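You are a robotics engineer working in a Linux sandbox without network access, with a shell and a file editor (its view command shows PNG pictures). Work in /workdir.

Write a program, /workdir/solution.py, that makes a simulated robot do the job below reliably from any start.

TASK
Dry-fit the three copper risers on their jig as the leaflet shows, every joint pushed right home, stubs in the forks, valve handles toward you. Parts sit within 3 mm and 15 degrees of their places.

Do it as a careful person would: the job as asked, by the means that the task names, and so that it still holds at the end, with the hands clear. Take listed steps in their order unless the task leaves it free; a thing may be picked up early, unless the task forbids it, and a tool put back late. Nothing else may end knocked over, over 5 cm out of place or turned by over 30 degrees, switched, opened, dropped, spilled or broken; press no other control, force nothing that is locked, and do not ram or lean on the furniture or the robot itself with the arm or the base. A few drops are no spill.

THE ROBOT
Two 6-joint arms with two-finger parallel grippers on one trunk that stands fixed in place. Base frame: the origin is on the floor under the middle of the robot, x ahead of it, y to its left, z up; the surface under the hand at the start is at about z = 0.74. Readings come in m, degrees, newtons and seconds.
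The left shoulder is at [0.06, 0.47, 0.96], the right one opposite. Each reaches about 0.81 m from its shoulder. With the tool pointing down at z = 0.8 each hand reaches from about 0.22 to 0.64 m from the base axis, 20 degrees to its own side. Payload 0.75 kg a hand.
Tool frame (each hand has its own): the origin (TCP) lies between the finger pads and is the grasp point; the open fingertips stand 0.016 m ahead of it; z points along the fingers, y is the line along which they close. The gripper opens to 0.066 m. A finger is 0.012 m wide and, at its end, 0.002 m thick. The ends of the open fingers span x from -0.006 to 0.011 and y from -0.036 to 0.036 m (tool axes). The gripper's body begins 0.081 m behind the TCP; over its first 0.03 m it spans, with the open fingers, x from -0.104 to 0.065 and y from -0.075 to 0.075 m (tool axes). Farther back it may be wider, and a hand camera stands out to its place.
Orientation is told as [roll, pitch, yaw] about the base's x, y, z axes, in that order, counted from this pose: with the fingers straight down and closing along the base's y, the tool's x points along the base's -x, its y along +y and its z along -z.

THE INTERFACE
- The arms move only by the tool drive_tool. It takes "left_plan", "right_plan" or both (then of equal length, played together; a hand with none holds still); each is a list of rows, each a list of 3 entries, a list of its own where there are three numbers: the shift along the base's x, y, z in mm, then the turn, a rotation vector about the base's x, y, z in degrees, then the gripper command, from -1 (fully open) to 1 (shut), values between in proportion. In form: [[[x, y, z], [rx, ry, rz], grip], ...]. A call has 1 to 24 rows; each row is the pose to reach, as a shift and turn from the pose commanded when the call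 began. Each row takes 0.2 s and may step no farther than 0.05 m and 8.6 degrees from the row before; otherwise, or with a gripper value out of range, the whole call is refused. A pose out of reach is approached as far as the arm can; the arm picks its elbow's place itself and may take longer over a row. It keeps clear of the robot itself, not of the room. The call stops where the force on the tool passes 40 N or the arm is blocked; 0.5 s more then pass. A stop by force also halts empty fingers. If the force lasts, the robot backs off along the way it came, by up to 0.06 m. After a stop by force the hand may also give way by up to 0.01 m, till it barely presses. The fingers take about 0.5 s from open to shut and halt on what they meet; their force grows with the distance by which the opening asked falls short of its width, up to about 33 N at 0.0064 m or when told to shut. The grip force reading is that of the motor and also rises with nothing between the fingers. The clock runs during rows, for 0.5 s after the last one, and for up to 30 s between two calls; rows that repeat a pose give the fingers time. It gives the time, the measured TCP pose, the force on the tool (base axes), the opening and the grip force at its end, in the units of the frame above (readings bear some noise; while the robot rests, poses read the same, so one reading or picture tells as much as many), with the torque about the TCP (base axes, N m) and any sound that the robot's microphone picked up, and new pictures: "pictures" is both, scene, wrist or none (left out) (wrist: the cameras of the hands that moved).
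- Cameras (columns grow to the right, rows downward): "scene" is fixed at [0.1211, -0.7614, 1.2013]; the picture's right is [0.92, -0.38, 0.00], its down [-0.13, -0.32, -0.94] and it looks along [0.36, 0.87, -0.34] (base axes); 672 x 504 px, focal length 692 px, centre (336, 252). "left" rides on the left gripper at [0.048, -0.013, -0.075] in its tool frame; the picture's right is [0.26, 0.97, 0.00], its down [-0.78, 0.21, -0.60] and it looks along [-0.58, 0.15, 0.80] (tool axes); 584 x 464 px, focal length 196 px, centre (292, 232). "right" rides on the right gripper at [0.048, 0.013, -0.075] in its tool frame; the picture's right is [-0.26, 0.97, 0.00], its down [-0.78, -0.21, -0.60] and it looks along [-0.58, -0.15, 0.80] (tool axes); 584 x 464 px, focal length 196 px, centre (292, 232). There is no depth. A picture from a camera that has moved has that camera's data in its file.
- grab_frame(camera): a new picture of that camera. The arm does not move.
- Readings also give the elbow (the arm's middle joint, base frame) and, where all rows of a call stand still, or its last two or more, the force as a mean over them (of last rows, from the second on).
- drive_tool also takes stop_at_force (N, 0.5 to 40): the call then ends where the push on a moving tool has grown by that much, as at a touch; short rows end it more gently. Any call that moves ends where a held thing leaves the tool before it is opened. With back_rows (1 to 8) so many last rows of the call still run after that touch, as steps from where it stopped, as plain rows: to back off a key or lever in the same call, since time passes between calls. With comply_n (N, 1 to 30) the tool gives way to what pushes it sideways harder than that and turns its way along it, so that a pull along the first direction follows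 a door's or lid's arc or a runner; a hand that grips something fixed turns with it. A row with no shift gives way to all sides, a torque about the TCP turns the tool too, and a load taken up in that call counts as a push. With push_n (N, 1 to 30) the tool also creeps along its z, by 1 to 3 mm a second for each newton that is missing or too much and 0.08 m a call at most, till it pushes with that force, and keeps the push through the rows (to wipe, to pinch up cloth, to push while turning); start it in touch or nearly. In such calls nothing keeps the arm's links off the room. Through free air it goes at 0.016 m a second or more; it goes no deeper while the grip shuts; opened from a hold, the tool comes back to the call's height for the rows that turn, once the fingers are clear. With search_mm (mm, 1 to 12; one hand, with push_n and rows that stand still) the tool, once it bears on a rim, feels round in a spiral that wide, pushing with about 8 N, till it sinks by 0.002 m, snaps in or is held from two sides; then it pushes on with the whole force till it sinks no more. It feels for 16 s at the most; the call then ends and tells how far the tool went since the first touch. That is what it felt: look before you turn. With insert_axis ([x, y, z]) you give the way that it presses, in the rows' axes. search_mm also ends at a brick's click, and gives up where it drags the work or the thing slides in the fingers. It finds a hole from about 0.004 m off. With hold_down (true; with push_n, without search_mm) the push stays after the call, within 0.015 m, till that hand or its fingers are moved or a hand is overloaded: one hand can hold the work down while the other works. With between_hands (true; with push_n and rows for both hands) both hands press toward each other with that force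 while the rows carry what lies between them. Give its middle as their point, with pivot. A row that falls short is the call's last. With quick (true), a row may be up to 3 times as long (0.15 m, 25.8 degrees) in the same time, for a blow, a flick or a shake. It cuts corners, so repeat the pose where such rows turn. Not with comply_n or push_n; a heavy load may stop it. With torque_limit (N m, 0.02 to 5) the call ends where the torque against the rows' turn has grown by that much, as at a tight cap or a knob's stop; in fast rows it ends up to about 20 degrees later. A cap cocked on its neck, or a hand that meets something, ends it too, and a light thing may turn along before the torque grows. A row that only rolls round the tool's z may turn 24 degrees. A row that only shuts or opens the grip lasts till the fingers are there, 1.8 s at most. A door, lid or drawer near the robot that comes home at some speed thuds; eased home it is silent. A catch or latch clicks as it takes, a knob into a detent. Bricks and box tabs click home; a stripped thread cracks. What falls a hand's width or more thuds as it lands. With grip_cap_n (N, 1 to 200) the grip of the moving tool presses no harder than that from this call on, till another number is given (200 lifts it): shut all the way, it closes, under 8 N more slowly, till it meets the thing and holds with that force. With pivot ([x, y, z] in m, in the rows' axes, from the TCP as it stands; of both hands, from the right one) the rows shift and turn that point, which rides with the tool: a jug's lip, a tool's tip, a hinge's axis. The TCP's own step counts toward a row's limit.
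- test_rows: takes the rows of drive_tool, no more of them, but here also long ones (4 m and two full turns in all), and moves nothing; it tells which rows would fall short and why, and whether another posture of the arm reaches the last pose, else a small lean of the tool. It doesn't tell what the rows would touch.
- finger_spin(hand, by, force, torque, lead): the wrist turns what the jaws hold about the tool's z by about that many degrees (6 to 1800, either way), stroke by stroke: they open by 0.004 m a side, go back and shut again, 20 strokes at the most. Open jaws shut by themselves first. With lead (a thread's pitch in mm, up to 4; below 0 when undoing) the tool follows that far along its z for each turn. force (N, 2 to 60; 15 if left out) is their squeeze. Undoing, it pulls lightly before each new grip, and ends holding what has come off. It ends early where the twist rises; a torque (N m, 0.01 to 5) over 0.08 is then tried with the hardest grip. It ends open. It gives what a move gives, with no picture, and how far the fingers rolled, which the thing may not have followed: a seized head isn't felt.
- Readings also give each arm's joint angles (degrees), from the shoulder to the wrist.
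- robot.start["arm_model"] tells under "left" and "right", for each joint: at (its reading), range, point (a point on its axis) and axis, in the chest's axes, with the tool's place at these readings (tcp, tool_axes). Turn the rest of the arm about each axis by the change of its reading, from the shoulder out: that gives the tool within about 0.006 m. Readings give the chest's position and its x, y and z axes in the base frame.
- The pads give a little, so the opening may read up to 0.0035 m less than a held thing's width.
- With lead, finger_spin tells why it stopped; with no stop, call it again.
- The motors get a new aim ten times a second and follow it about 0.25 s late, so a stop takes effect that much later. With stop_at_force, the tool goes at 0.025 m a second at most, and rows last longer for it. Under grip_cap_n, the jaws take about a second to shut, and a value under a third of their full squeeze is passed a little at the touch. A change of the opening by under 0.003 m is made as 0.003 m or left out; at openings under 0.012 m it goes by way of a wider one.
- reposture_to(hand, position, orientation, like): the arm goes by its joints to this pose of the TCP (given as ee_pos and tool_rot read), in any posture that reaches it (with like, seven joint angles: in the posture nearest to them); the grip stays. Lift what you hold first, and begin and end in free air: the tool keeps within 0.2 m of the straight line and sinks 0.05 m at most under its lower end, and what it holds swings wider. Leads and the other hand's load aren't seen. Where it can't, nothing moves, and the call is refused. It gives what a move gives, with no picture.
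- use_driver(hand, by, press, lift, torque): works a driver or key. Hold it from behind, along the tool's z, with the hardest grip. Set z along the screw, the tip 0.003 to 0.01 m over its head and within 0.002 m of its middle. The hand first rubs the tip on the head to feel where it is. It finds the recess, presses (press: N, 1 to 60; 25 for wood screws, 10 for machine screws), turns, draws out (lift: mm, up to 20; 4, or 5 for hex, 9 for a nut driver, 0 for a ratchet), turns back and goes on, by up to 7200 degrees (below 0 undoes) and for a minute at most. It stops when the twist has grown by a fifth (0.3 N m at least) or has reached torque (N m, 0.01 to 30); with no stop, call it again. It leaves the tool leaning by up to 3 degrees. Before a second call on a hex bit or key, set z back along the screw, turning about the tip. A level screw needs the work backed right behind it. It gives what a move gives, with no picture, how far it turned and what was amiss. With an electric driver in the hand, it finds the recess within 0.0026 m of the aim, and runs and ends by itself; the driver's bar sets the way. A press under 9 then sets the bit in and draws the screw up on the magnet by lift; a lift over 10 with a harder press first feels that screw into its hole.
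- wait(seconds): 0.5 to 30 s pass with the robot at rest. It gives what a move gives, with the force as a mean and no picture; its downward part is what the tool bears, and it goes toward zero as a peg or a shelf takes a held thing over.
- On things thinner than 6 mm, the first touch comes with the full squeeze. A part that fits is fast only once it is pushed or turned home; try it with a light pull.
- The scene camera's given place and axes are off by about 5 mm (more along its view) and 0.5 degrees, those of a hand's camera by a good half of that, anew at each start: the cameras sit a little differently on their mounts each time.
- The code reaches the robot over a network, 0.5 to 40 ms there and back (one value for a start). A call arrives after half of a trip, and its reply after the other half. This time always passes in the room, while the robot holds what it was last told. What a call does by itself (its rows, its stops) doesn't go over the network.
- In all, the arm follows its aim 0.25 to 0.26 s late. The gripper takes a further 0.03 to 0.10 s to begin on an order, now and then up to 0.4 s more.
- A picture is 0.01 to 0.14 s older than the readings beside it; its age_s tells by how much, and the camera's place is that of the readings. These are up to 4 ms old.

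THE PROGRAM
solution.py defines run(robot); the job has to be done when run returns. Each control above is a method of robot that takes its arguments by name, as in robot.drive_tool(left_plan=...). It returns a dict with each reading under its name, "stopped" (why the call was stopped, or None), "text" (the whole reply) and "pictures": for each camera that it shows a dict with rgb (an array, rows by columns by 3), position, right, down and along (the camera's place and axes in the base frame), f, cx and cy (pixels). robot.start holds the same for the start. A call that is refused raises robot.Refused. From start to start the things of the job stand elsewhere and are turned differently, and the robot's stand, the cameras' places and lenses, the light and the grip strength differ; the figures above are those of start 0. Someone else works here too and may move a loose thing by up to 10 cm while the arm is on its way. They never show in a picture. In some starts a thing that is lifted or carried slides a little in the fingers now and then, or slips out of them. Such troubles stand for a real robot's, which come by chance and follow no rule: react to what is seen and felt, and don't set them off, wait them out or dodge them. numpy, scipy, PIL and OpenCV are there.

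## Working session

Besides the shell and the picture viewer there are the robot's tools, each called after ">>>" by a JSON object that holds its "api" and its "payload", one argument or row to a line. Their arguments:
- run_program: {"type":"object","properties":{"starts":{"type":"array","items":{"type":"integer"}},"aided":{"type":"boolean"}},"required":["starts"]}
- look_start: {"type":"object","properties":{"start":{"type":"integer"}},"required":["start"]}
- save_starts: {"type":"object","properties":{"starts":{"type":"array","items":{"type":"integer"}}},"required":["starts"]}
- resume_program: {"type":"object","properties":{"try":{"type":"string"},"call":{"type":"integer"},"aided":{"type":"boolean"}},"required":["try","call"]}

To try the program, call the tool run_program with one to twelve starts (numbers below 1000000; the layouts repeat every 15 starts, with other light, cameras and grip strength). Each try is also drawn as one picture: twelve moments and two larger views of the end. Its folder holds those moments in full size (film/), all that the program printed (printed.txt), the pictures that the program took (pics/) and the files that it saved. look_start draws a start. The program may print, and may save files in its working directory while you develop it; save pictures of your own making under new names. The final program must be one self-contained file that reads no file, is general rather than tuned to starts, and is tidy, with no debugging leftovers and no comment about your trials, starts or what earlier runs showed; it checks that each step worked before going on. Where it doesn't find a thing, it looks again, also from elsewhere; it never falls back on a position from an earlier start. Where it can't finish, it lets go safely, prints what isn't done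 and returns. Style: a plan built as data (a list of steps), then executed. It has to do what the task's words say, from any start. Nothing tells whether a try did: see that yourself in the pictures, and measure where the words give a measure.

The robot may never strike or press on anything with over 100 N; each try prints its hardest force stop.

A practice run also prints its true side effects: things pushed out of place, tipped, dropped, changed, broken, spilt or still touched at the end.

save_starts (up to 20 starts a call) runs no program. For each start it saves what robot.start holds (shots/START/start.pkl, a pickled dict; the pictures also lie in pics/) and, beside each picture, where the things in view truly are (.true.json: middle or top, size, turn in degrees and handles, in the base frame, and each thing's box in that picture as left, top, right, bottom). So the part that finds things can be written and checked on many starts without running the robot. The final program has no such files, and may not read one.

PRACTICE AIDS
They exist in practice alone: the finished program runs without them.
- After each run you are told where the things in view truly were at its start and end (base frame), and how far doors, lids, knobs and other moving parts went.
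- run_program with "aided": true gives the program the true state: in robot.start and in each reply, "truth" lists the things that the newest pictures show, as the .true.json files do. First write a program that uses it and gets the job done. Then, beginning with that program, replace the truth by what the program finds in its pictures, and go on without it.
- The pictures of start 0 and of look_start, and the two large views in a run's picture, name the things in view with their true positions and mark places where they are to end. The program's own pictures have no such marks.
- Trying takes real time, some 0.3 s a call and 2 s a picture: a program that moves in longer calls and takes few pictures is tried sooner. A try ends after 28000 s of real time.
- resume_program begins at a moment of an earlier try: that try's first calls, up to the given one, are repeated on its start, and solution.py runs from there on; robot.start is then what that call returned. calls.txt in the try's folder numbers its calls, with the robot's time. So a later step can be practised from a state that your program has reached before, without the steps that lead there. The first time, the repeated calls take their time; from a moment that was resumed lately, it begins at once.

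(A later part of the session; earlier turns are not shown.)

```bash
cd /workdir && cat src/d_vision.py src/e_survey.py
```

```text
# ---------------------------------------------------------------- pictures

CELL, GRAIN = 2.5 * MM, 0.45 * MM
TONES = np.float32([[0.2, 1.6, 0.5], [0.2, -1.6, 0.5], [0.2, 0, -1]])


def project(T, focus, points):
    """Where a camera at T sees points, in pixels from the picture's centre."""
    local = placed(inv(T), points)
    return focus * local[..., :2] / np.maximum(local[..., 2:], 1e-4)


def sample(image, pixels):
    flat = pixels.reshape(-1, 2).astype(np.float32)
    padded = np.pad(flat, ((0, -len(flat) % 1024), (0, 0))).reshape(-1, 1024, 2)
    values = cv2.remap(image, padded, None, cv2.INTER_LINEAR, borderMode=cv2.BORDER_REPLICATE)
    return values.reshape(-1, *image.shape[2:])[:len(flat)].reshape(pixels.shape[:-1] + image.shape[2:])


class View:
    """A hand camera's picture, where it was taken from, and the parts of the robot that stood in it."""

    def __init__(self, picture, arm, other):
        self.rgb, self.focus, self.centre = picture["rgb"], picture["f"], np.array([picture["cx"], picture["cy"]]) - 0.5
        self.arm, self.counted, self.T = arm, arm.counted, arm.camera()
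        self.screens = arm.things()[1:3] + other.things()

    @cached_property
    def colours(self):
        return cv2.GaussianBlur(self.rgb.astype(np.float32), (0, 0), 0.6) + 20

    @property
    def tones(self):
        return np.log(self.colours) @ TONES

    @property
    def eye(self):
        return self.T[:3, 3]

    def pixels(self, points):
        return project(self.T, self.focus, points) + self.centre

    def frames(self, points):
        return (np.abs(project(self.T, self.focus, points)) < self.centre - 4).all(-1)

    def covered(self, things):
        """The pixels that show these things."""
        mask = np.zeros(self.rgb.shape[:2], np.uint8)
        for thing in things:
            for solid in thing.shape.solids:
                corners = apply(thing.T, solid.corners)
                if (apply(inv(self.T), corners)[:, 2] > 5 * MM).all():
                    cv2.fillConvexPoly(mask, cv2.convexHull(self.pixels(corners).clip(-3e4, 3e4).astype(np.int32)), 1)
        return mask

    @cached_property
    def unscreened(self):
        return 1 - cv2.dilate(self.covered(self.screens), np.ones((7, 7)))

    def mat_share(self, part):
        """How much of a part's place in the picture has the green of the bare mat."""
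        _, redness, warmth = (np.log(self.colours[self.covered([part]) * self.unscreened > 0]) @ TONES).T
        return ((redness < -0.15) & (warmth > -0.25)).sum() / (len(redness) + 20)

    def like_most(self, mask, near, far):
        """How much each pixel is like the usual colour within a mask."""
        if mask.sum() < 200:
            return np.zeros(mask.shape, np.float32)
        tones = self.tones
        apart = norm((tones - np.median(tones[mask][::7], axis=0)) * np.float32([0.2, 1, 1]))
        return np.clip((far - apart) / (far - near), 0, 1) * self.unscreened

    def from_above(self, image, T, size):
        """An image of this view, thrown on a chart of `size` cells in the xy plane of T."""
        K = np.array([[self.focus, 0, self.centre[0]], [0, self.focus, self.centre[1]], [0, 0, 1]])
        H = K @ (inv(self.T) @ T)[:3, [1, 0, 3]] * (CELL, CELL, 1)
        ahead = H[2, 0] * np.arange(size[1]) + H[2, 1] * np.arange(size[0])[:, None] + H[2, 2] > 0.02
        return ahead * cv2.warpPerspective(np.float32(image), H, size[::-1], flags=cv2.INTER_LINEAR | cv2.WARP_INVERSE_MAP)

    def edges(self, thing, things, reach, step):
        """Search across a thing's visible outline, in steps of a pixel or, close up, of GRAIN.

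        Gives the outline's points, their steps per metre, and the offsets and strengths of the edges near them.
        """
        points, directions = thing.shape.outline(thing.T, self.eye, step)
        seen = self.frames(points)
        for screens, grow in (([thing], -0.25 * MM), (self.screens, 1.5 * MM), ([t for t in things if t is not thing], 0)):
            if seen.any():
                seen[seen] = ~hidden(points[seen], self.eye, screens, grow)
        if seen.sum() < 3:
            return None
        points, at = points[seen], self.pixels(points[seen])
        along = unit(self.pixels(points + 1e-4 * directions[seen]) - at)
        across = along[:, ::-1] * (1, -1)
        gain = np.stack([((self.pixels(points + 1e-4 * e) - at) * across).sum(1) / 1e-4 for e in np.eye(3)], 1)
        coarse = np.maximum(norm(gain) * GRAIN, 1)[:, None]
        steps, across, gain = np.arange(-reach - 1, reach + 1.25, 0.5), across * coarse, gain / coarse
        line = at[:, None] + steps[:, None] * across[:, None]
        colours = sum(sample(self.colours, line + k * along[:, None]) for k in (-1, 0, 1)) / 3
        slope = norm((colours[:, 2:] - colours[:, :-2]) / uniform_filter1d(colours, 17, 1, mode="nearest")[:, 1:-1] @ TONES)
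        before, here, after = slope[:, :-2], slope[:, 1:-1], slope[:, 2:]
        peak = (here >= before) & (here > after)
        offsets = steps[2:-2] + peak * 0.25 * (before - after) / np.minimum(before - 2 * here + after, -1e-6)
        return points, gain, offsets, peak * here ** 2 / (here ** 2 + 0.06 ** 2)


def spread(axes, mm, degrees, lever=(0, 0, 0)):
    """Root of a frame's covariance: shifts along and turns about the axes, through a point at `lever` from it."""
    root = block_diag(axes * np.multiply(mm, MM), axes * np.multiply(degrees, DEG))
    root[:3, 3:] = np.cross(lever, root[3:, 3:].T).T
    return root


def fit(views, things, loose, landmarks=(), shaky=(1, 0.25), reach=15):
    """Move the loose things (each with its spread), and the views a little, till outlines lie on edges.

    Tells for each loose thing the share of its outline that was found.
    """
    movers = list(loose) + views
    roots = list(loose.values()) + [spread(np.eye(3), *shaky)] * len(views)
    starts, state = [m.T for m in movers], np.zeros(6 * len(movers))
    slots = {m: slice(6 * i, 6 * i + 6) for i, m in enumerate(movers)}
    for span in (reach, 4):
        rows = []
        for view, thing in itertools.product(views, [*loose, *landmarks]):
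            found = view.edges(thing, things, span, (1.5 if thing in loose else 4) * MM)
            if found:
                points, gain, offsets, weights = found
                J = np.zeros((len(points), len(state)))
                for m, sign in ((view, -1), (thing, 1)):
                    if m in slots:
                        J[:, slots[m]] = sign * np.c_[gain, np.cross(points - m.T[:3, 3], gain)] @ roots[movers.index(m)]
                rows.append((J, offsets, weights, np.full(len(J), movers.index(thing) if thing in loose else -1), [view] * len(J)))
        if not rows:
            return dict.fromkeys(loose, 0)
        J, offsets, weights, owner, seer = map(np.concatenate, zip(*rows))

        def relax(step, use, part, blurs):
            j, o, w, step = J[use], offsets[use], weights[use], step.copy()
            for blur in blurs:
                misses = o - (j @ step)[:, None]
                pull = w * np.exp(-0.5 * (misses / blur) ** 2)
                total = pull.sum(1)
                scaled = j[:, part].T * (0.5 / (total + 0.2))
                H = (scaled * total) @ j[:, part] + np.eye(len(scaled))
                step[part] += np.linalg.solve(H, scaled @ (pull * misses).sum(1) - (state + step)[part])
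            return np.log1p(5 * total.clip(max=1)).sum() - ((state + step)[part] ** 2).sum(), step, total

        step = relax(0 * state, owner < 0, slice(None), (2, 2, 1.5, 1.5, 1, 1) if span == reach else (1,))[1]
        for i, thing in enumerate(loose if span == reach else ()):
            use, shifts = owner == i, np.arange(-span, span + 0.1, 0.25)
            use &= use.cumsum() % (use.sum() // 1000 + 1) == 0
            merit = np.log1p(5 * (weights[use, :, None] * np.exp(-0.3 * (offsets[use, :, None] - shifts) ** 2)).max(1))
            for trusted in (None, *views) if len(views) == 2 else (None,):
                j = J[use & (seer == trusted)][:, slots[thing]]
                guesses, scatter = np.tile(step, (1200, 1)), np.linalg.cholesky(np.linalg.inv(np.eye(6) + 0.1 * j.T @ j))
                guesses[1:, slots[thing]] += 1.4 * RNG.normal(size=(1199, 6)) @ scatter.T
                at = np.clip(np.rint((guesses @ J[use].T + span) * 4), 0, len(shifts) - 1).astype(int)
                score = merit[np.arange(use.sum()), at].sum(1) - (guesses ** 2).sum(1)
                step = max((relax(guess, use, slots[thing], (1.5, 1.5, 1, 1, 0.8, 0.8, 0.8))
                            for guess in [step, *guesses[np.argsort(-score)[:8]]]), key=lambda result: result[0])[1]
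        _, step, total = relax(step, owner > -2, slice(None), (1, 1, 0.8, 0.8, 0.7, 0.7))
        state = state + step
        for m, start, root in zip(movers, starts, roots):
            m.T = twisted(start, root @ state[slots[m]])
    return {thing: total[owner == i].clip(max=1).sum() / ((owner == i).sum() + 5) for i, thing in enumerate(loose)}


# ---------------------------------------------------------------- calibrating the arms

def match_features(views):
    """Features seen twice: the numbers of the two views, and the rays in their cameras' axes."""
    sift, found = cv2.SIFT_create(2500, contrastThreshold=0.02, enable_precise_upscale=True), []
    for view in views:
        grey = cv2.cvtColor(view.rgb, cv2.COLOR_RGB2GRAY)
        dark = cv2.morphologyEx((grey < 0.45 * np.median(grey)).astype(np.uint8), cv2.MORPH_OPEN, np.ones((9, 9)))
        keys, marks = sift.detectAndCompute(grey, 1 - cv2.dilate(dark, np.ones((11, 11))))
        rays = np.c_[(np.array([key.pt for key in keys]) - view.centre) / view.focus, np.ones(len(keys))]
        found.append((unit(rays), np.sqrt(marks / marks.sum(1, keepdims=True))))
    pairs, rays = [], []
    for (a, (rays_a, marks_a)), (b, (rays_b, marks_b)) in itertools.combinations(enumerate(found), 2):
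        alike, rows = marks_a @ marks_b.T, np.arange(len(marks_a))
        best = alike.argmax(1)
        first, mutual = alike[rows, best], alike.argmax(0)[best] == rows
        alike[rows, best] = 0
        sure = mutual & (1 - first < 0.5 * (1 - alike.max(1)))
        pairs.append(np.tile((a, b), (sure.sum(), 1)))
        rays.append(np.stack([rays_a[sure], rays_b[best[sure]]], 1))
    return np.vstack(pairs), np.vstack(rays)


def calibrate(arms, views):
    """Find the joints' offsets and the cameras' mounts that make matching rays meet. Gives the points where they do."""
    pairs, rays = match_features(views)
    scale = np.tile([2 * DEG] * 6 + [3 * MM] * 3 + [0.3 * DEG] * 3, 2)

    def cast(state):
        for arm, values in zip(arms, (state * scale).reshape(2, 12)):
            arm.offset, arm.mount = values[:6], values[6:]
        for view in views:
            view.T = view.arm.camera(view.counted + view.arm.offset)
        T = np.array([view.T for view in views])[pairs]
        return T[..., :3, 3], np.einsum("nkij,nkj->nki", T[..., :3, :3], rays)

    def misses(state):
        eyes, ways = cast(state)
        normals = np.cross(unit(eyes[:, 1] - eyes[:, 0])[:, None], ways)
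        return (normals[:, 0] * ways[:, 1]).sum(1) / norm(norm(normals))

    state, crowd = np.zeros(24), np.bincount(pairs @ (len(views), 1))[pairs @ (len(views), 1)]
    for blur in np.geomspace(3 * DEG, 0.1 * DEG, 14):
        miss = misses(state)
        J = np.stack([(misses(state + 1e-3 * e) - miss) / 1e-3 for e in np.eye(24)], 1)
        weighted = J.T / ((blur ** 2 + miss ** 2) ** 2 / blur ** 2 * (1 + crowd / 30))
        state -= np.linalg.solve(weighted @ J + np.eye(24), weighted @ miss + state)
    sound = np.abs(misses(state)) < 0.15 * DEG
    if sound.sum() < 500:
        raise Trouble("too few features match between the pictures")
    eyes, ways = (a[sound] for a in cast(state))
    normal = np.cross(ways[:, 0], ways[:, 1])
    far = (np.cross(eyes[:, 1] - eyes[:, 0], ways[:, 1]) * normal).sum(1) / (normal * normal).sum(1)
    return (eyes[:, 0] + far[:, None] * ways[:, 0])[(norm(normal) > 0.2) & (far > 0.05)]


# ---------------------------------------------------------------- finding the furniture

def find_jig(views):
    """The jig's frame: first by its red, blue and green labels, then by its outline."""
    chart, size = shift((0.3, -0.4, BENCH_HEIGHT + BOARD * MM)), (200, 320)
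    x, y, yaw = grid(np.arange(size[0]), np.arange(size[1]), np.arange(-20, 21, 4) * DEG)
    seen, score = sum(view.from_above(view.unscreened, chart, size) for view in views), 1
    for riser, tone, sign, least in (("hot", 1, 1, 0.8), ("cold", 2, -1, 0.25), ("return", 1, -1, 0.5)):
        share = sum(view.from_above((sign * view.tones[..., tone] > least) * view.unscreened, chart, size) for view in views)
        share = cv2.blur(share / (seen + 2), (19, 5)) - cv2.blur(share / (seen + 2), (31, 17))
        label = np.c_[y, x] + (turn(2, yaw) @ (-68, RISERS[riser], 0))[:, 1::-1] * MM / CELL
        score = score * sample(share, label).clip(0)
    best = score.argmax()
    jig = Thing("jig", JIG, chart @ frame(turn(2, yaw[best]), (x[best] * CELL, y[best] * CELL, 0)))
    for doubt in (4, 2):
        share = fit(views, [jig], {jig: spread(np.eye(3), doubt, doubt / 8 * np.array([1, 1, 3]))}, shaky=(0.3, 0.08))[jig]
    if share < 0.4:
        raise Trouble("the jig is not to be seen")
    return jig.T


def wedge(foot, ys):
    """The room taken by a leaflet that leans back from a line on the bench."""
    return Hull([(foot + x, y, z) for x, z in ((0, -BOARD), (300, -BOARD), (300, 270), (166, 270)) for y in ys], False)


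NEIGHBOURS += [Shape(wedge(102, (314, 800))), Shape(wedge(73, (-800, -280)))]
LEAFLET = Shape(wedge(-2, (-228, 228)))


def find_leaflet(points, jig):
    """The frame of the leaflet's foot, from the printed features behind the jig."""
    points = apply(inv(jig), points)
    points = points[(points[:, 0] > 0.04) & (np.abs(points[:, 1]) < 0.28) & (np.abs(points[:, 2] - 0.12) < 0.12)]
    points = points[::len(points) // 800 + 1]
    yaw, foot = grid(np.arange(-25, 25, 0.5) * DEG, np.arange(0.02, 0.3, 2 * MM))
    ahead = np.c_[np.cos(yaw), np.sin(yaw)] @ points[:, :2].T - (points[:, 2] + BOARD * MM) * np.tan(30 * DEG)
    near = np.abs(ahead - foot[:, None]) < 4 * MM
    best = near.sum(1).argmax()
    middle = np.percentile(points[near[best]] @ turn(2, yaw[best])[:, 1], (2, 98)).mean()
    return jig @ frame(turn(2, yaw[best])) @ shift((foot[best], middle, 0))


# ---------------------------------------------------------------- finding the parts

SIZE, LAYER, LAYERS = (204, 284), 6 * MM, 17


def opaque(things):
    """The things whose shapes are true enough to tell what they hide."""
    return [thing for thing in things if thing.shape in (JIG, RACK, FLANGE, *KINDS.values())]


def on_bench(part, mm):
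    """The spread of a part that rests on the bench. A standing valve may have tipped onto its handle."""
    if "valve" in part.name and part.T[2, 2] > 0.9:
        return spread(part.T[:3, :3], (mm, mm, 0.8), (1, 6, 6), -11 * MM * part.T[:3, 0])
    return spread(np.eye(3), (mm, mm, 0.8), (0.5, 0.5, 0.1 if part.shape.spins_freely(part.T) else 6), part.middle - part.T[:3, 3])


class Chart:
    """How solid the space over the bench is: what shows as mat or wood from most sides is empty."""

    def __init__(self, views, jig):
        self.views, self.holes, self.T = views, jig @ RACK_HOLES, jig @ shift(np.array([-308, -320, -BOARD]) * MM)
        woods = [Thing("", Shape(shape.solids[0]), jig) for shape in (CRADLE, JIG, RACK)]
        tops = [wood.shape.solids[0].corners[:, 2].max() + BOARD * MM for wood in woods]
        empty, seen = np.zeros((2, LAYERS, *SIZE), np.float32)
        for view in views:
            masks, redness = [view.covered([wood]) for wood in woods], view.tones[..., 1] * view.unscreened
            mat = view.like_most(redness < -0.15, 0.12, 0.27)
            wood = view.like_most((redness > 0.15) & np.any(masks, 0), 0.06, 0.15)
            grounds = list(itertools.accumulate([mat] + [wood * mask for mask in masks], np.maximum))
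            for k, z in enumerate((np.arange(LAYERS) + 0.6) * LAYER):
                empty[k] += view.from_above(grounds[np.searchsorted(tops, z)], self.T @ shift(z * Z), SIZE)
                seen[k] += view.from_above(view.unscreened, self.T @ shift(z * Z), SIZE)
        self.solid = np.pad((np.exp(-5 * empty / (seen + 1)) - 0.4) * (seen > 1.5), ((0, 5), (0, 0), (0, 0)))

    def cells(self, thing, margin):
        """The cells within a margin of a thing."""
        corners = apply(inv(self.T) @ thing.T, np.vstack([s.corners for s in thing.shape.solids])) / (CELL, CELL, LAYER)
        x, y, k = grid(*[np.arange(max(int(low) - 2, 0), min(int(high) + 3, size))
                         for low, high, size in zip(corners.min(0), corners.max(0), (*SIZE, LAYERS))])
        inside = thing.shape.distance(apply(inv(thing.T) @ self.T, np.c_[x, y, k + 0.6] * (CELL, CELL, LAYER))) < margin
        return k[inside], x[inside], y[inside]

    def lacks(self, part):
        values = self.solid[self.cells(part, -1.5 * MM)]
        return len(values) > 0 and values.mean() < -0.25

    def explain(self, things):
        """Leave out what is known, and list the spots where something else stands on a floor."""
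        taken = np.zeros(self.solid.shape, bool)
        for thing in things:
            taken[self.cells(thing, 1.5 * MM)] = True
        self.unknown, floor = self.solid * ~taken, np.minimum(taken.argmin(0), 6)
        spots = np.take_along_axis(self.unknown, floor[None] + 1, 0)[0] > 0
        self.spots = np.c_[np.argwhere(spots), floor[spots]]

    def guesses(self, kind, rest, highest, count, tried):
        """The poses in which a resting part stands out best from its surroundings, with that contrast."""
        cells = np.stack(grid(np.arange(-24, 25), np.arange(-24, 25), np.arange(15)), 1)
        points = (cells + 0.6 * Z) * (CELL, CELL, LAYER)
        outside = kind.distance(apply(inv(rest), points))
        anchor = shift(-points[(outside < 0) & (cells[:, 2] == 1)].mean(0) * (1, 1, 0))
        core, shell = (RNG.permutation(points[mask])[:150] for mask in (outside < -MM, np.abs(outside - 5 * MM) < 2 * MM))
        weights = np.float32(np.r_[np.full(len(core), 1 / len(core)), np.full(len(shell), -1 / len(shell))])
        turns = frame(turn(2, np.arange(0, 1 if kind.spins_freely(rest) else 360, 8) * DEG)) @ anchor
        spots, strides = self.spots[self.spots[:, 2] <= highest], np.array([SIZE[1], 1, SIZE[0] * SIZE[1]])
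        steps = [np.rint(apply(T, np.vstack([core, shell])) / (CELL, CELL, LAYER) - 0.6 * Z).astype(int) for T in turns]
        scores = np.array([self.unknown.take((spots @ strides)[:, None] + step @ strides, mode="wrap") @ weights for step in steps])
        poses, scores = self.T @ shift(spots * (CELL, CELL, LAYER)) @ turns[scores.argmax(0)] @ rest, scores.max(0)
        middles = placed(poses, kind.middle)
        for middle in tried:
            scores[norm(middles - middle) < 6 * MM] = 0
        while count and scores.max(initial=0) > 0.05:
            best, count = scores.argmax(), count - 1
            tried.append(middles[best])
            yield poses[best], scores[best]
            scores[norm(middles - middles[best]) < (15 if kind.round else 8) * MM] = 0

    def outlined(self, part, things):
        """Fit a resting part in the views that show it best. Gives the share of its outline that was found."""
        points = apply(part.T, part.shape.skin[::len(part.shape.skin) // 12])
        views = sorted(self.views, key=lambda view: -np.mean(
            view.frames(points) & ~hidden(points, view.eye, view.screens[:2] + things)) ** 2 / norm(view.eye - part.middle))
        return fit(views[:6], things, {part: on_bench(part, 2.5)}, shaky=(0.4, 0.1), reach=8)[part]

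    def handle_colour(self, valve):
        points = apply(valve.T, valve.shape.solids[-1].surface(4 * MM))
        tones = np.log(np.vstack([sample(view.colours, view.pixels(points))[view.frames(points)] for view in self.views])) @ TONES
        return "red" if (tones[:, 1] > 0.9).sum() > (tones[:, 2] < -0.35).sum() else "blue"


def find_parts(chart, wanted, known, anyhow):
    """Look for parts by name: in their usual rests on the bench or in their holders, or else in any rest, on the jig too."""
    guesses, found, tried, screens = [], {}, {}, opaque(known)
    for effort in (3, 4, 6, 9):
        sure = [part for part, share in found.items() if share > 0.54]
        chart.explain(known + sure)
        for name in sorted(set(wanted)):
            kind, count = KINDS[name], wanted.count(name) - sum(part.name == name for part in sure)
            poses = [(hole, 0.7) for hole in chart.holes if name == "medium tube" and effort < 5]
            for i, rest in enumerate(kind.rests if anyhow else kind.rests[:name != "medium tube"]):
                if count:
                    poses += chart.guesses(kind, rest, 4 if anyhow else 1, count + effort, tried.setdefault((name, i), []))
            for pose, contrast in poses:
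                part = Thing(name, kind, pose)
                share = chart.outlined(part, screens + [other for other in found if not overlap(part, [other], 3 * MM)])
                solid = [thing for thing in known if thing.shape is not RACK or name != "medium tube"]
                if share > 0.42 + 0.08 * anyhow and not overlap(part, solid, 4 * MM):
                    if "valve" not in name or chart.handle_colour(part) in name:
                        guesses.append((share + 0.3 * contrast, part, share))
        found = {}
        for _, part, share in sorted(guesses, key=lambda guess: -guess[0]):
            if sum(other.name == part.name for other in found) < wanted.count(part.name) and not overlap(part, found, 3 * MM):
                found[part] = share
    return list(found)
```

```bash
cd /workdir && cat src/f_plan.py
```

```text
# ---------------------------------------------------------------- planning

BERTHS = (28 * MM, 15 * MM, 15 * MM, 8 * MM)
GAPE, ROOM = 11 * MM, 2.5 * MM
BACK_OFF = 40 * MM
CLEARING, DETOUR = 9, 4


def route(arm, goal, things, berth):
    """Postures that lead to the goal and give the things a berth, found on a random road map; or None."""
    ends = np.array([arm.q, goal])
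    tips, opening = arm.pose(ends)[:, :3, 3], max(arm.width, 0)
    at_ends = arm.movers(ends, opening)
    touched = [thing for thing in things if clearance(at_ends, [thing], MM).min() < 0]
    groups = [[thing for thing in things if thing not in touched]] + [[thing] for thing in touched]
    leeways = [clearance(at_ends, group, berth) - 1.5 * MM for group in groups]

    def sound(q):
        """Near the ends the berth narrows to what it is there."""
        movers, gain = arm.movers(q, opening), 0.15 * norm(arm.pose(q)[:, None, :3, 3] - tips)
        return np.all([clearance(movers, group, berth) >= (leeway + gain).min(1).clip(max=berth - 2 * MM)
                       for group, leeway in zip(groups, leeways)], axis=0)

    def between(a, b):
        travel = norm(np.diff(arm.pose(np.linspace(a, b, 6))[:, :3, 3], axis=0)).sum() + 0.12 * np.abs(b - a)[3:].max()
        return np.linspace(a, b, int(travel / (9 * MM)) + 2)[1:]

    @cache
    def is_open(*edge):
        return sound(between(*nodes[list(edge)])).all()

    nodes = ends
    if is_open(0, 1):
        return between(*ends)
    share = np.clip(RNG.uniform(-0.4, 1.4, (300, 1)), 0, 1)
    share = np.clip(share + RNG.normal(size=(300, 6)) * share * (1 - share), 0, 1)
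    T = arm.pose(ends[0] + share * (ends[1] - ends[0]))
    up, back, inward = RNG.uniform(-0.3, 1, (3, 300, 1)).clip(0) ** 2 * np.array([0.24, 0.14, 0.18])[:, None, None]
    nodes = arm.solve(shift(up * Z - back * T[:, :3, 2] + inward * unit(arm.shoulder - T[:, :3, 3]) * (1, 1, 0)) @ T)
    nodes = np.vstack([nodes[np.isfinite(strain(nodes)) & (up + back + inward > 15 * MM)[:, 0]], PARK])
    nodes = np.vstack([ends, nodes[sound(nodes)]])
    lengths = norm((nodes[:, None] - nodes) * (0.5, 0.5, 0.35, 0.15, 0.2, 0.1)) ** 2 + 0.08 ** 2
    for _ in range(120):
        previous, path = dijkstra(lengths, indices=1, return_predecessors=True)[1], [0]
        if previous[0] < 0:
            break
        while path[-1] != 1:
            path.append(previous[path[-1]])
        shut = [edge for edge in zip(path, path[1:]) if not is_open(*edge)]
        for a, b in shut:
            lengths[a, b] = lengths[b, a] = 0
            lengths[[a, b]] *= 1.1
        if not shut:
            legs = []
            while len(path) > 1:
                far = next(i for i in range(len(path) - 1, 0, -1) if is_open(path[0], path[i]))
                legs.append(between(nodes[path[0]], nodes[path[far]]))
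                path = path[far:]
            return np.vstack(legs)
    return None


class Station:
    """Where a part is taken or left: the poses it may have there, and the shifts by which it comes and goes.

    A pose may cost something, and may have a skew: the jaws then shut askew and swing the part round the hold.
    `fixed` things must not be touched; `movable` ones can be cleared away first, at a price.
    `snags` are arms and tool frames that have led to trouble. `care` prices a stretched arm, which moves less exactly.
    """

    def __init__(self, kind, poses, way, bench, fixed, movable, snags, costs=0.0, skews=0.0, care=0):
        self.kind, self.poses, self.way, self.bench, self.fixed, self.movable = kind, poses, way, bench, fixed, movable
        self.snags, self.care = snags, care
        self.costs, self.skews, self.tables = costs + np.zeros(len(poses)), skews + np.zeros(len(poses)), {}

    def tools(self, grasps, poses):
        """Tool frames and the jaws' openings, for pairs of grasp and pose numbers."""
        grasps, skews, poses = self.kind.grasps[grasps], self.skews[poses], self.poses[poses]
        T = poses @ grasps.tool
        if skews.any():
            holds = placed(poses, grasps.middle)
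            T = frame(turn(2, skews), holds) @ shift(-holds) @ T
        return T, (grasps.width + 11 * MM * np.abs(np.sin(skews))) / np.cos(skews) + GAPE

    def stops(self, grasps, poses):
        """The same on the whole way in and out."""
        T, openings = self.tools(grasps, poses)
        return (np.vstack([T @ shift(-back * BACK_OFF * Z) for back in (0, 0.4, 1)] + [shift(offset) @ T for offset in self.way]),
                np.concatenate([openings] * 3 + [self.kind.grasps.width[grasps]] * len(self.way)))

    @cached_property
    def pairs(self):
        """The pairs of grasp and pose that keep the hand off the bench, their tool frames and their costs."""
        upward = self.kind.grasps.tool[:, :3, 2] @ self.poses[:, 2, :3].T
        grasps, poses = np.nonzero(upward < 0.35)
        T, openings = self.tools(grasps, poses)
        height = lowest(inv(self.bench) @ T, openings)
        keep = height > 0
        return grasps[keep], poses[keep], T[keep], (self.costs[poses] + 2 * np.clip(1 - height / (4 * MM), 0, 1) ** 2)[keep]

    def table(self, arm):
        """Cost of each grasp at each pose, by reach alone at first, and which have been checked for room."""
        if arm not in self.tables:
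            grasps, poses, T, costs = self.pairs
            for tool in (tool for owner, tool in self.snags if owner is arm):
                costs = costs + 4 * np.exp(-(((T - tool)[:, :3] / (0.7, 0.7, 0.7, 40 * MM)) ** 2).sum((1, 2)))
            near = norm(T[:, :3, 3] - HAND * T[:, :3, 2] - arm.shoulder) < UPPER + FORE
            cost = np.full((len(self.kind.grasps), len(self.poses)), np.inf)
            q = arm.solve(T[near])
            cost[grasps[near], poses[near]] = costs[near] + strain(q) + self.care * (25 * DEG / (q[:, 2] - CRANK)) ** 2
            self.tables[arm] = cost, np.zeros(cost.shape, bool)
        return self.tables[arm]

    def check(self, arm, grasps):
        """Add the cost of the way and of tight room to the best poses of some grasps."""
        cost, checked = self.table(arm)
        grasps, poses = np.repeat(grasps, min(3, len(self.poses))), np.argsort(cost[grasps], 1, "stable")[:, :3].ravel()
        fresh = ~checked[grasps, poses] & np.isfinite(cost[grasps, poses])
        grasps, poses = grasps[fresh], poses[fresh]
        if fresh.any():
            T, openings = self.stops(grasps, poses)
            q = arm.solve(T)
            strains, movers = strain(q).reshape(-1, len(grasps)), arm.movers(np.nan_to_num(q), openings, False)
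            cost[grasps, poses] += strains.max(0) - strains[0] + 6 * np.clip(np.nan_to_num(
                np.ptp(q.reshape(-1, len(grasps), 6), axis=0).max(1)) - 35 * DEG, 0, None)
            for things, least, price in ((self.fixed, -2 * MM, np.inf), (self.movable, ROOM, CLEARING)):
                room = clearance(movers, things, 7 * MM).reshape(-1, len(grasps)).min(0)
                cost[grasps, poses] += np.where(room > least, 5 * (1 - room / (7 * MM)) ** 3, price)
            checked[grasps, poses] = True


class Visit:
    """A hand's call at a station: the part's pose, the tool's frame, the jaws' opening, its sweep and what lies in it."""

    def __init__(self, station, arm, grasp, pose):
        pair = np.array([grasp]), np.array([pose])
        (self.tool,), (self.opening,) = station.tools(*pair)
        T, openings = station.stops(*pair)
        movers = arm.movers(arm.solve(T), openings, False)
        self.pose, self.way = station.poses[pose], station.way
        self.sweep = np.vstack([placed(frames[:, None], shape.bunches.mean(1)).reshape(-1, 3) for shape, frames in movers])
        self.blockers = [thing for thing in station.movable if clearance(movers, [thing], 2 * ROOM).min() <= ROOM]


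Move = namedtuple("Move", "cost arm grasp visits")


def bound(arms, stations, merit):
    return min((merit + sum(station.table(arm)[0].min(1) for station in stations)).min() for arm in arms)


def choose_grasp(arms, stations, merit, limit=np.inf):
    """The cheapest arm and grasp that serve all the stations, if cheaper than the limit."""
    best = None
    for arm in sorted(arms, key=lambda arm: bound([arm], stations, merit)):
        tables = [station.table(arm) for station in stations]
        while True:
            total = merit + sum(cost.min(1) for cost, _ in tables)
            order = np.argsort(total)[:min(16, (total < limit).sum())]
            if not len(order):
                break
            grasp = order[0]
            poses = [cost[grasp].argmin() for cost, _ in tables]
            unchecked = [station for station, (_, checked), pose in zip(stations, tables, poses) if not checked[grasp, pose]]
            if not unchecked:
                visits = [Visit(station, arm, grasp, pose) for station, pose in zip(stations, poses)]
                limit, best = total[grasp], Move(total[grasp], arm, grasp, visits)
                break
            unchecked[0].check(arm, order)
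    return best


def viewpoints(arm, probes, things, screens, taste, distances, count=50000):
    """Postures from which the camera sees the probes well, the best first. `taste` prices the directions toward the eye."""
    spot, lens = probes.mean(0), twisted(arm.lens, arm.mount)
    way, far = unit(RNG.normal(size=(count, 3))), np.exp(RNG.uniform(*np.log(distances), count))
    eyes = spot + way * far[:, None]
    R = leaning(*RNG.uniform((-180, 0, -180), (180, 105, 180), (count, 3)).T * DEG)
    sight = lens[:3, :3] @ unit(np.c_[RNG.uniform(-0.8, 0.8, count), RNG.uniform(-0.8, 0.2, count), np.ones(count)]).T
    R = swing((R @ sight.T[..., None])[..., 0], -way) @ R
    T = frame(R, eyes - R @ lens[:3, 3])
    q = arm.solve(T)
    cost = strain(q) + taste(way) + (far / distances[0]) ** 2 + 0.15 * norm(np.nan_to_num(q) - arm.q)
    order, found = np.argsort(cost)[:np.isfinite(cost).sum()], []
    for batch in np.array_split(order[:1500], 10) + np.array_split(order[1500::5], 10):
        if not len(batch) or len(found) > 3 and cost[batch[0]] > min(found)[0]:
            break
        room = clearance(arm.movers(q[batch], arm.width), things, 25 * MM)
        batch, room = batch[room > 10 * MM], room[room > 10 * MM]
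        local = placed(inv(T[batch])[:, None], probes)
        unseen = (hidden(probes + 0 * local, eyes[batch, None], screens) | hidden(local, lens[:3, 3], fingers(arm.width), 3 * MM)
                  | (np.abs(project(lens, 1, local)) > (1.3, 1.05)).any(-1))
        found += zip(cost[batch] + 8 * unseen.mean(1) + (1 - room / (25 * MM)) ** 2, batch)
    return [q[i] for _, i in sorted(found)[:4]]
```

```bash
cd /workdir && cat src/g_job.py
```

```text
# ---------------------------------------------------------------- the plan

class Step(namedtuple("Step", "part riser base")):
    """A part goes on a riser, into or onto its base."""

    @property
    def key(self):
        return self.riser, self.part

    @property
    def below(self):
        return self.riser, self.base

    def __str__(self):
        return f"{self.part} of the {self.riser} riser"


PLAN = [
    Step("medium tube", "cold", "flange"), Step("medium tube", "hot", "flange"), Step("medium tube", "return", "flange"),
    Step("tee", "cold", "medium tube"), Step("tee", "hot", "medium tube"), Step("elbow", "return", "medium tube"),
    Step("long tube", "cold", "tee"), Step("long tube", "hot", "tee"), Step("long tube", "return", "elbow"),
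    Step("cap", "cold", "long tube"), Step("cap", "hot", "long tube"), Step("cap", "return", "long tube"),
    Step("short tube", "cold", "tee"), Step("short tube", "hot", "tee"),
    Step("blue valve", "cold", "short tube"), Step("red valve", "hot", "short tube"),
    Step("arrester", "cold", "blue valve"), Step("arrester", "hot", "red valve"),
]

AGENDA = ([("survey",), ("make_room",)] + [("mount", step) for step in PLAN]
          + [("review", step) for step in sorted(PLAN, key=lambda step: step.riser)
             if step.part in ("cap", "blue valve", "red valve", "arrester")])

# First views of the left hand (x, y, z in cm; azimuth, tilt, roll in degrees); the right hand mirrors them.
SURVEY = [(34, 18, 93, -30, 5, 0), (45, 27, 93, 20, 30, -60), (42, 14, 93, 5, 55, 0), (36, -2, 93, -20, 40, -40),
          (52, 8, 94, -15, 58, -150), (54, 22, 94, 10, 50, -160), (43, 2, 93, -55, 35, 120), (33, 8, 93, -50, 15, 90),
          (50, 8, 93, -85, 60, 0), (44, 0, 96, -75, 80, -20)]
# Stretches of the bench to look over, from the jig (mm), and the room that things not yet seen may take.
ZONES = [(-230, 290), (-210, 150), (-70, 140), (-40, 270), (70, 220), (60, 50), (40, -170), (-200, -170), (-190, 0)]
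UNSEEN = Shape(box((200, 900), (-900, 900), (700, 860), False),
               Hull([(x, y, z) for x, z in ((560, 740), (900, 740), (900, 1100), (770, 1100)) for y in (-900, 900)], False))
CLUTTER = Shape(box((-312, 200), (-400, 400), (-BOARD, 66), False))


def review_below(step):
    """The task of looking at the part that takes a step's part, unless that is a flange."""
    return [("review", other) for other in PLAN if other.key == step.below]


def is_level(T):
    return abs(T[2, 2]) < 0.5


def ring(radius, z=0):
    return turn(2, np.arange(6) * np.pi / 3)[:, :, 0] * radius + z * Z


# ---------------------------------------------------------------- knowing the bench

class Surveyor(Body):
    """Keeps the map: the fixtures, the loose parts, and the mounted ones with their places, by riser and name."""

    def __init__(self, robot):
        super().__init__(robot)
        self.fixtures, self.loose, self.mounted, self.places = [Thing("bench", UNSEEN, np.eye(4))], [], {}, {}
        self.vanished, self.confirmed, self.snags, self.errand = [], [], [], None

    def things(self, *but):
        return [thing for thing in [*self.fixtures, *self.mounted.values(), *self.loose] if thing not in but]

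    def go(self, arm, *goals):
        """Move to the first of these postures to which there is a clear way; the narrower the way, the slower."""
        for berth, q in itertools.product(BERTHS, goals):
            path = route(arm, q, self.things(arm.held) + self.other(arm).things(), berth)
            if path is not None:
                return self.move({arm: path}, berth + 4 * MM)
        raise NoWay(f"the {arm.name} arm finds no clear way")

    def park(self, *arms):
        """Bring arms to their rest. If one is hemmed in by the other, that goes first."""
        for arm in arms:
            if np.abs(arm.q - PARK).max() > 5 * DEG:
                try:
                    self.go(arm, PARK)
                except NoWay:
                    self.go(self.other(arm), PARK)
                    self.go(arm, PARK)

    def look(self, arm):
        """A new picture. Loose parts in whose places it shows the bare mat are noted."""
        view = View(self.robot.grab_frame(camera=arm.name)["pictures"][arm.name], arm, self.other(arm))
        self.vanished += [part for part in self.loose if view.frames(part.middle) and view.mat_share(part) > 0.85
                          and not hidden(part.middle[None], view.eye, opaque(self.things(part)), 5 * MM)]
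        return view

    def take_stock(self):
        for part in self.vanished:
            if part in self.loose and part not in self.confirmed:
                raise Lost(part)

    def photograph(self):
        """The first pictures, each time from a slightly different height."""
        self.move({arm: PARK for arm in self.arms})
        views, lift = [], RNG.uniform(0, 1.5)
        for arm in self.arms:
            for x, y, z, azimuth, tilt, roll in SURVEY:
                R = leaning(-arm.sign * azimuth * DEG, tilt * DEG, -arm.sign * roll * DEG)
                self.go(arm, arm.solve(frame(R, np.array([x, -arm.sign * y, z + lift]) / 100)))
                views.append(self.look(arm))
            self.park(arm)
        return views

    def furnish(self, jig, points):
        self.jig, self.bench = Thing("jig", JIG, jig), jig @ shift(-BOARD * MM * Z)
        self.fixtures = [Thing("bench", BENCH, jig), self.jig, Thing("plinth", PLINTH, np.eye(4)),
                         Thing("leaflet", LEAFLET, find_leaflet(points, jig))]
        self.fixtures += [Thing("furniture", shape, jig) for shape in (RACK, CRADLE, *NEIGHBOURS)]
        for riser, place in FLANGES.items():
            self.places[riser, "flange"] = jig @ place
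            self.mounted[riser, "flange"] = Thing("flange", FLANGE, self.places[riser, "flange"])
        for part, riser, base in PLAN:
            self.places[riser, part] = self.places[riser, base] @ outlet(base, part)
        self.landmarks = [self.jig, *self.mounted.values()]

    def missing(self):
        have = Counter(thing.name for thing in self.things())
        return list((Counter(step.part for step in PLAN) - have).elements())

    def scout(self, spots, slant):
        """Look down on spots of the bench, each from a direction taken by chance."""
        views, clutter = [], Thing("clutter", CLUTTER, self.jig.T)
        self.fixtures.append(clutter)
        for spot in spots:
            arm, wish = self.left if spot[1] > 0 else self.right, unit(Z + slant * ring(1)[RNG.integers(6)])
            try:
                self.park(self.other(arm))
                self.go(arm, *viewpoints(arm, spot + ring(70 * MM), self.things(), self.things(clutter),
                                         lambda way: 8 * (1 - way @ wish), (0.16, 0.25)))
                views.append(self.look(arm))
            except Trouble:
                continue
        self.fixtures.remove(clutter)
        return views

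    def search(self, views=(), near=None):
        """Find the missing parts: near a spot, if there is one to suspect, then all over the bench."""
        views, zones = list(views), apply(self.bench, np.c_[ZONES, np.full(len(ZONES), 10)] * MM)
        rounds = [(zones, 0.2, near is not None), (zones, 0.7, near is not None), (zones, 0.7, True)]
        if near is not None:
            rounds[1] = rounds[0]
            rounds[0] = (np.r_[near[:2], BENCH_HEIGHT + 10 * MM] + ring(50 * MM)[[0, 2, 3, 5]], 0.5, True)
        for spots, slant, anyhow in rounds:
            views += self.scout(spots, slant)
            chart = Chart(views, self.jig.T)
            self.loose = [part for part in self.loose if not chart.lacks(part)]
            self.loose += find_parts(chart, self.missing(), self.things(), anyhow)
            if not self.missing():
                break
        self.park(*self.arms)

    def survey(self):
        views = self.photograph()
        points = calibrate(self.arms, views)
        self.furnish(find_jig(views), points)
        self.search(views)


# ---------------------------------------------------------------- choosing what to do

class Planner(Surveyor):
    """Finds grasps, and places on the bench to change them."""

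    def station(self, part, poses, way, built, **options):
        fixed = self.fixtures[1:] + [thing for thing in built or self.mounted.values() if thing is not part]
        movable = [thing for thing in self.loose if thing is not part]
        return Station(part.shape, poses, way, self.bench, fixed, movable, self.snags, **options)

    def resting(self, part, T, built=None, skews=(0,)):
        """The station of a part that rests at T."""
        kind, spins = part.shape, np.zeros(1)
        poses = shift(max(-apply(inv(self.bench) @ T, kind.skin)[:, 2].min(), 0) * Z) @ T @ kind.likenesses
        if kind.spins_freely(T):
            spins, skews = np.arange(0, 360, 10) * DEG, (0,)
        elif kind.round:
            spins = np.add.outer((0, 180), np.arange(-20, 21, 10) if len(skews) > 1 else (-10, 0, 10)).ravel() * DEG
            poses = poses @ frame(turn(2, np.arctan2(poses[:, 2, 1], poses[:, 2, 0])))
        poses = (poses[:, None] @ frame(turn(2, spins))).reshape(-1, 4, 4)
        poses, skews = np.tile(poses, (len(skews), 1, 1)), np.repeat(skews, len(poses)) * DEG
        stubs = [thing for thing in built or self.mounted.values() if is_level(thing.T)]
        roofed = clearance([(kind, shift(np.outer((30, 45), MM * Z)) @ T)], stubs, 20 * MM).min() < 15 * MM
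        return self.station(part, poses, [8 * MM * Z] if roofed else [15 * MM * Z, 45 * MM * Z], built,
                            skews=skews, costs=7 * np.abs(skews) + 3 * roofed)

    def source(self, part, built=None):
        """The station of a loose part. A tube that lies far off may be taken askew where it has room to swing."""
        skews, others = [0], self.things(part)
        far = min(norm(part.middle - arm.shoulder) for arm in self.arms) > 0.64
        for skew in (-45, -30, -15, 15, 30, 45) if far and "tube" in part.name else ():
            swung = Thing("", part.shape, frame(turn(2, 0.6 * skew * DEG), part.middle + 2 * MM * Z) @ shift(-part.middle) @ part.T)
            skews += [skew] * (not overlap(swung, others, 2 * MM))
        return self.resting(part, part.T, built, skews)

    def target(self, part, step, built=None):
        """The station at a step's joint. A stub comes down into its fork, and the jaws close level on what lies level."""
        place = self.places[step.key]
        poses = place @ frame(turn(2, np.arange(0, 360, 6) * DEG if part.shape.round else np.zeros(1)))
        axis, up = place[:3, 2] * MM, self.bench[:3, 2] * MM
        if not is_level(place):
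            return self.station(part, poses, [-axis, 14 * axis, 28 * axis], built, care=4)
        way = [-6 * axis, 17 * axis, 18 * axis + 24 * up if step.part == "long tube" else 28 * axis]
        return self.station(part, poses, way, built, costs=20 * np.abs(poses[:, 2, 1]) ** (2 if step.part == "long tube" else 3), care=4)

    def built_before(self, step):
        """The flanges and the parts that are to be in place before a step."""
        return self.landmarks[1:] + [Thing(name, KINDS[name], self.places[riser, name]) for name, riser, _ in PLAN[:PLAN.index(step)]]

    def free_spots(self, part, radius, shunned):
        """Roomy spots in front of the jig, off the sweep of the shunned visits: to the left, in the middle and to the right."""
        x, y = grid(np.arange(-270, -140, 10), np.arange(-220, 290, 10))
        spots = apply(self.bench, np.c_[x, y, 0 * x] * MM)
        room = np.min([thing.shape.distance(apply(inv(thing.T), spots + 5 * MM * Z)) for thing in self.things(part)[1:]]
                      + [norm((spots[:, None] + 40 * MM * Z - visit.sweep) * (1, 1, 0.6)).min(1) - 25 * MM for visit in shunned]
                      + [(x + 330) * MM], 0)
        merit = np.minimum(room, norm(part.shape.half) + 45 * MM) - 0.1 * np.abs(spots[:, 0] - 0.38)
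        sides = np.digitize(spots[:, 1], (-0.06, 0.08)) + 9 * (room < radius + 15 * MM)
        return [spots[sides == side][merit[sides == side].argmax()] for side in range(3) if side in sides]

    def stages(self, part, built=None, shunned=()):
        """The stations where a part may be set down."""
        rests = part.shape.rests[:{"tee": 2, "elbow": 1}.get(part.name, 2 if abs(part.T[2, 2]) < 0.9 else 1)]
        radius = max(norm(apply(rest, part.shape.skin)[:, :2]).max() for rest in rests)
        return [self.resting(part, frame(self.bench[:3, :3] @ turn(2, yaw * DEG), spot) @ rest, built)
                for spot in self.free_spots(part, radius, shunned) for rest in rests
                for yaw in range(0, 1 if part.shape.spins_freely(rest) else 180 if "tube" in part.name else 360, 20)]

    def staging(self, part, step, limit=np.inf, shunned=()):
        """The best move that sets a part down where it can be taken for its step, or failing that, anywhere."""
        kind, built = part.shape, self.built_before(step)
        source, stages, target = self.source(part), self.stages(part, built, shunned), self.target(part, step, built)
        onward, best = [(target, kind.joining)] + ([] if limit < np.inf else [(None, 0)]), None
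        if not choose_grasp(self.arms, [source], kind.carrying, limit):
            return None
        for goal, merit in onward:
            bounds = [bound(self.arms, [source, stage], kind.carrying) + (goal and bound(self.arms, [stage, goal], merit) or 0)
                      for stage in stages]
            for rank, i in enumerate(np.argsort(bounds)):
                if bounds[i] + 0.1 * rank < limit:
                    second = choose_grasp(self.arms, [stages[i], goal], merit, limit) if goal else Move(20, None, None, None)
                    first = second and choose_grasp(self.arms, [source, stages[i]], kind.carrying, limit - second.cost)
                    if first:
                        best = first._replace(cost=first.cost + second.cost)
                        limit = best.cost
            if best:
                return best
        return None

    def next_move(self, step):
        """The part to take for a step, the move, and whether that move goes to the joint."""
        parts = [part for part in self.loose if part.name == step.part]
        if not parts:
            raise Missing(f"no {step.part} is to be found")
        target, best, limit = self.target(parts[0], step), None, np.inf
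        for part in parts:
            target = self.target(part, step) if self.crowds_jig(part) or self.crowds_jig(parts[0]) else target
            move = choose_grasp(self.arms, [self.source(part), target], part.shape.joining, limit)
            if move:
                best, limit = (part, move, True), move.cost
        ideal = choose_grasp(self.arms, [target], parts[0].shape.joining)
        if not ideal:
            raise Trouble(f"no hand can reach the {step.riser} riser with a {step.part}")
        for part in parts:
            move = limit - DETOUR > ideal.cost + 1.5 and self.staging(part, step, limit - DETOUR)
            if move:
                best, limit = (part, move, False), move.cost + DETOUR
        if not best:
            raise Lost(parts[0], "lies where no hand can take it")
        return best

    def crowds_jig(self, part):
        x, y, _ = apply(inv(self.jig.T), part.middle)
        return x > -0.14 and abs(y) < 0.3

    def last_use(self, part):
        return [step for step in PLAN if step.part == part.name][-1]

    def shut_in(self, part):
        """Whether the risers will make a part much harder to take by the time it is needed."""
        now, later = (choose_grasp(self.arms, [self.source(part, built)], part.shape.carrying)
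                      for built in (None, self.built_before(self.last_use(part))))
        return bool(now) and (not later or later.cost > now.cost + 2)
```

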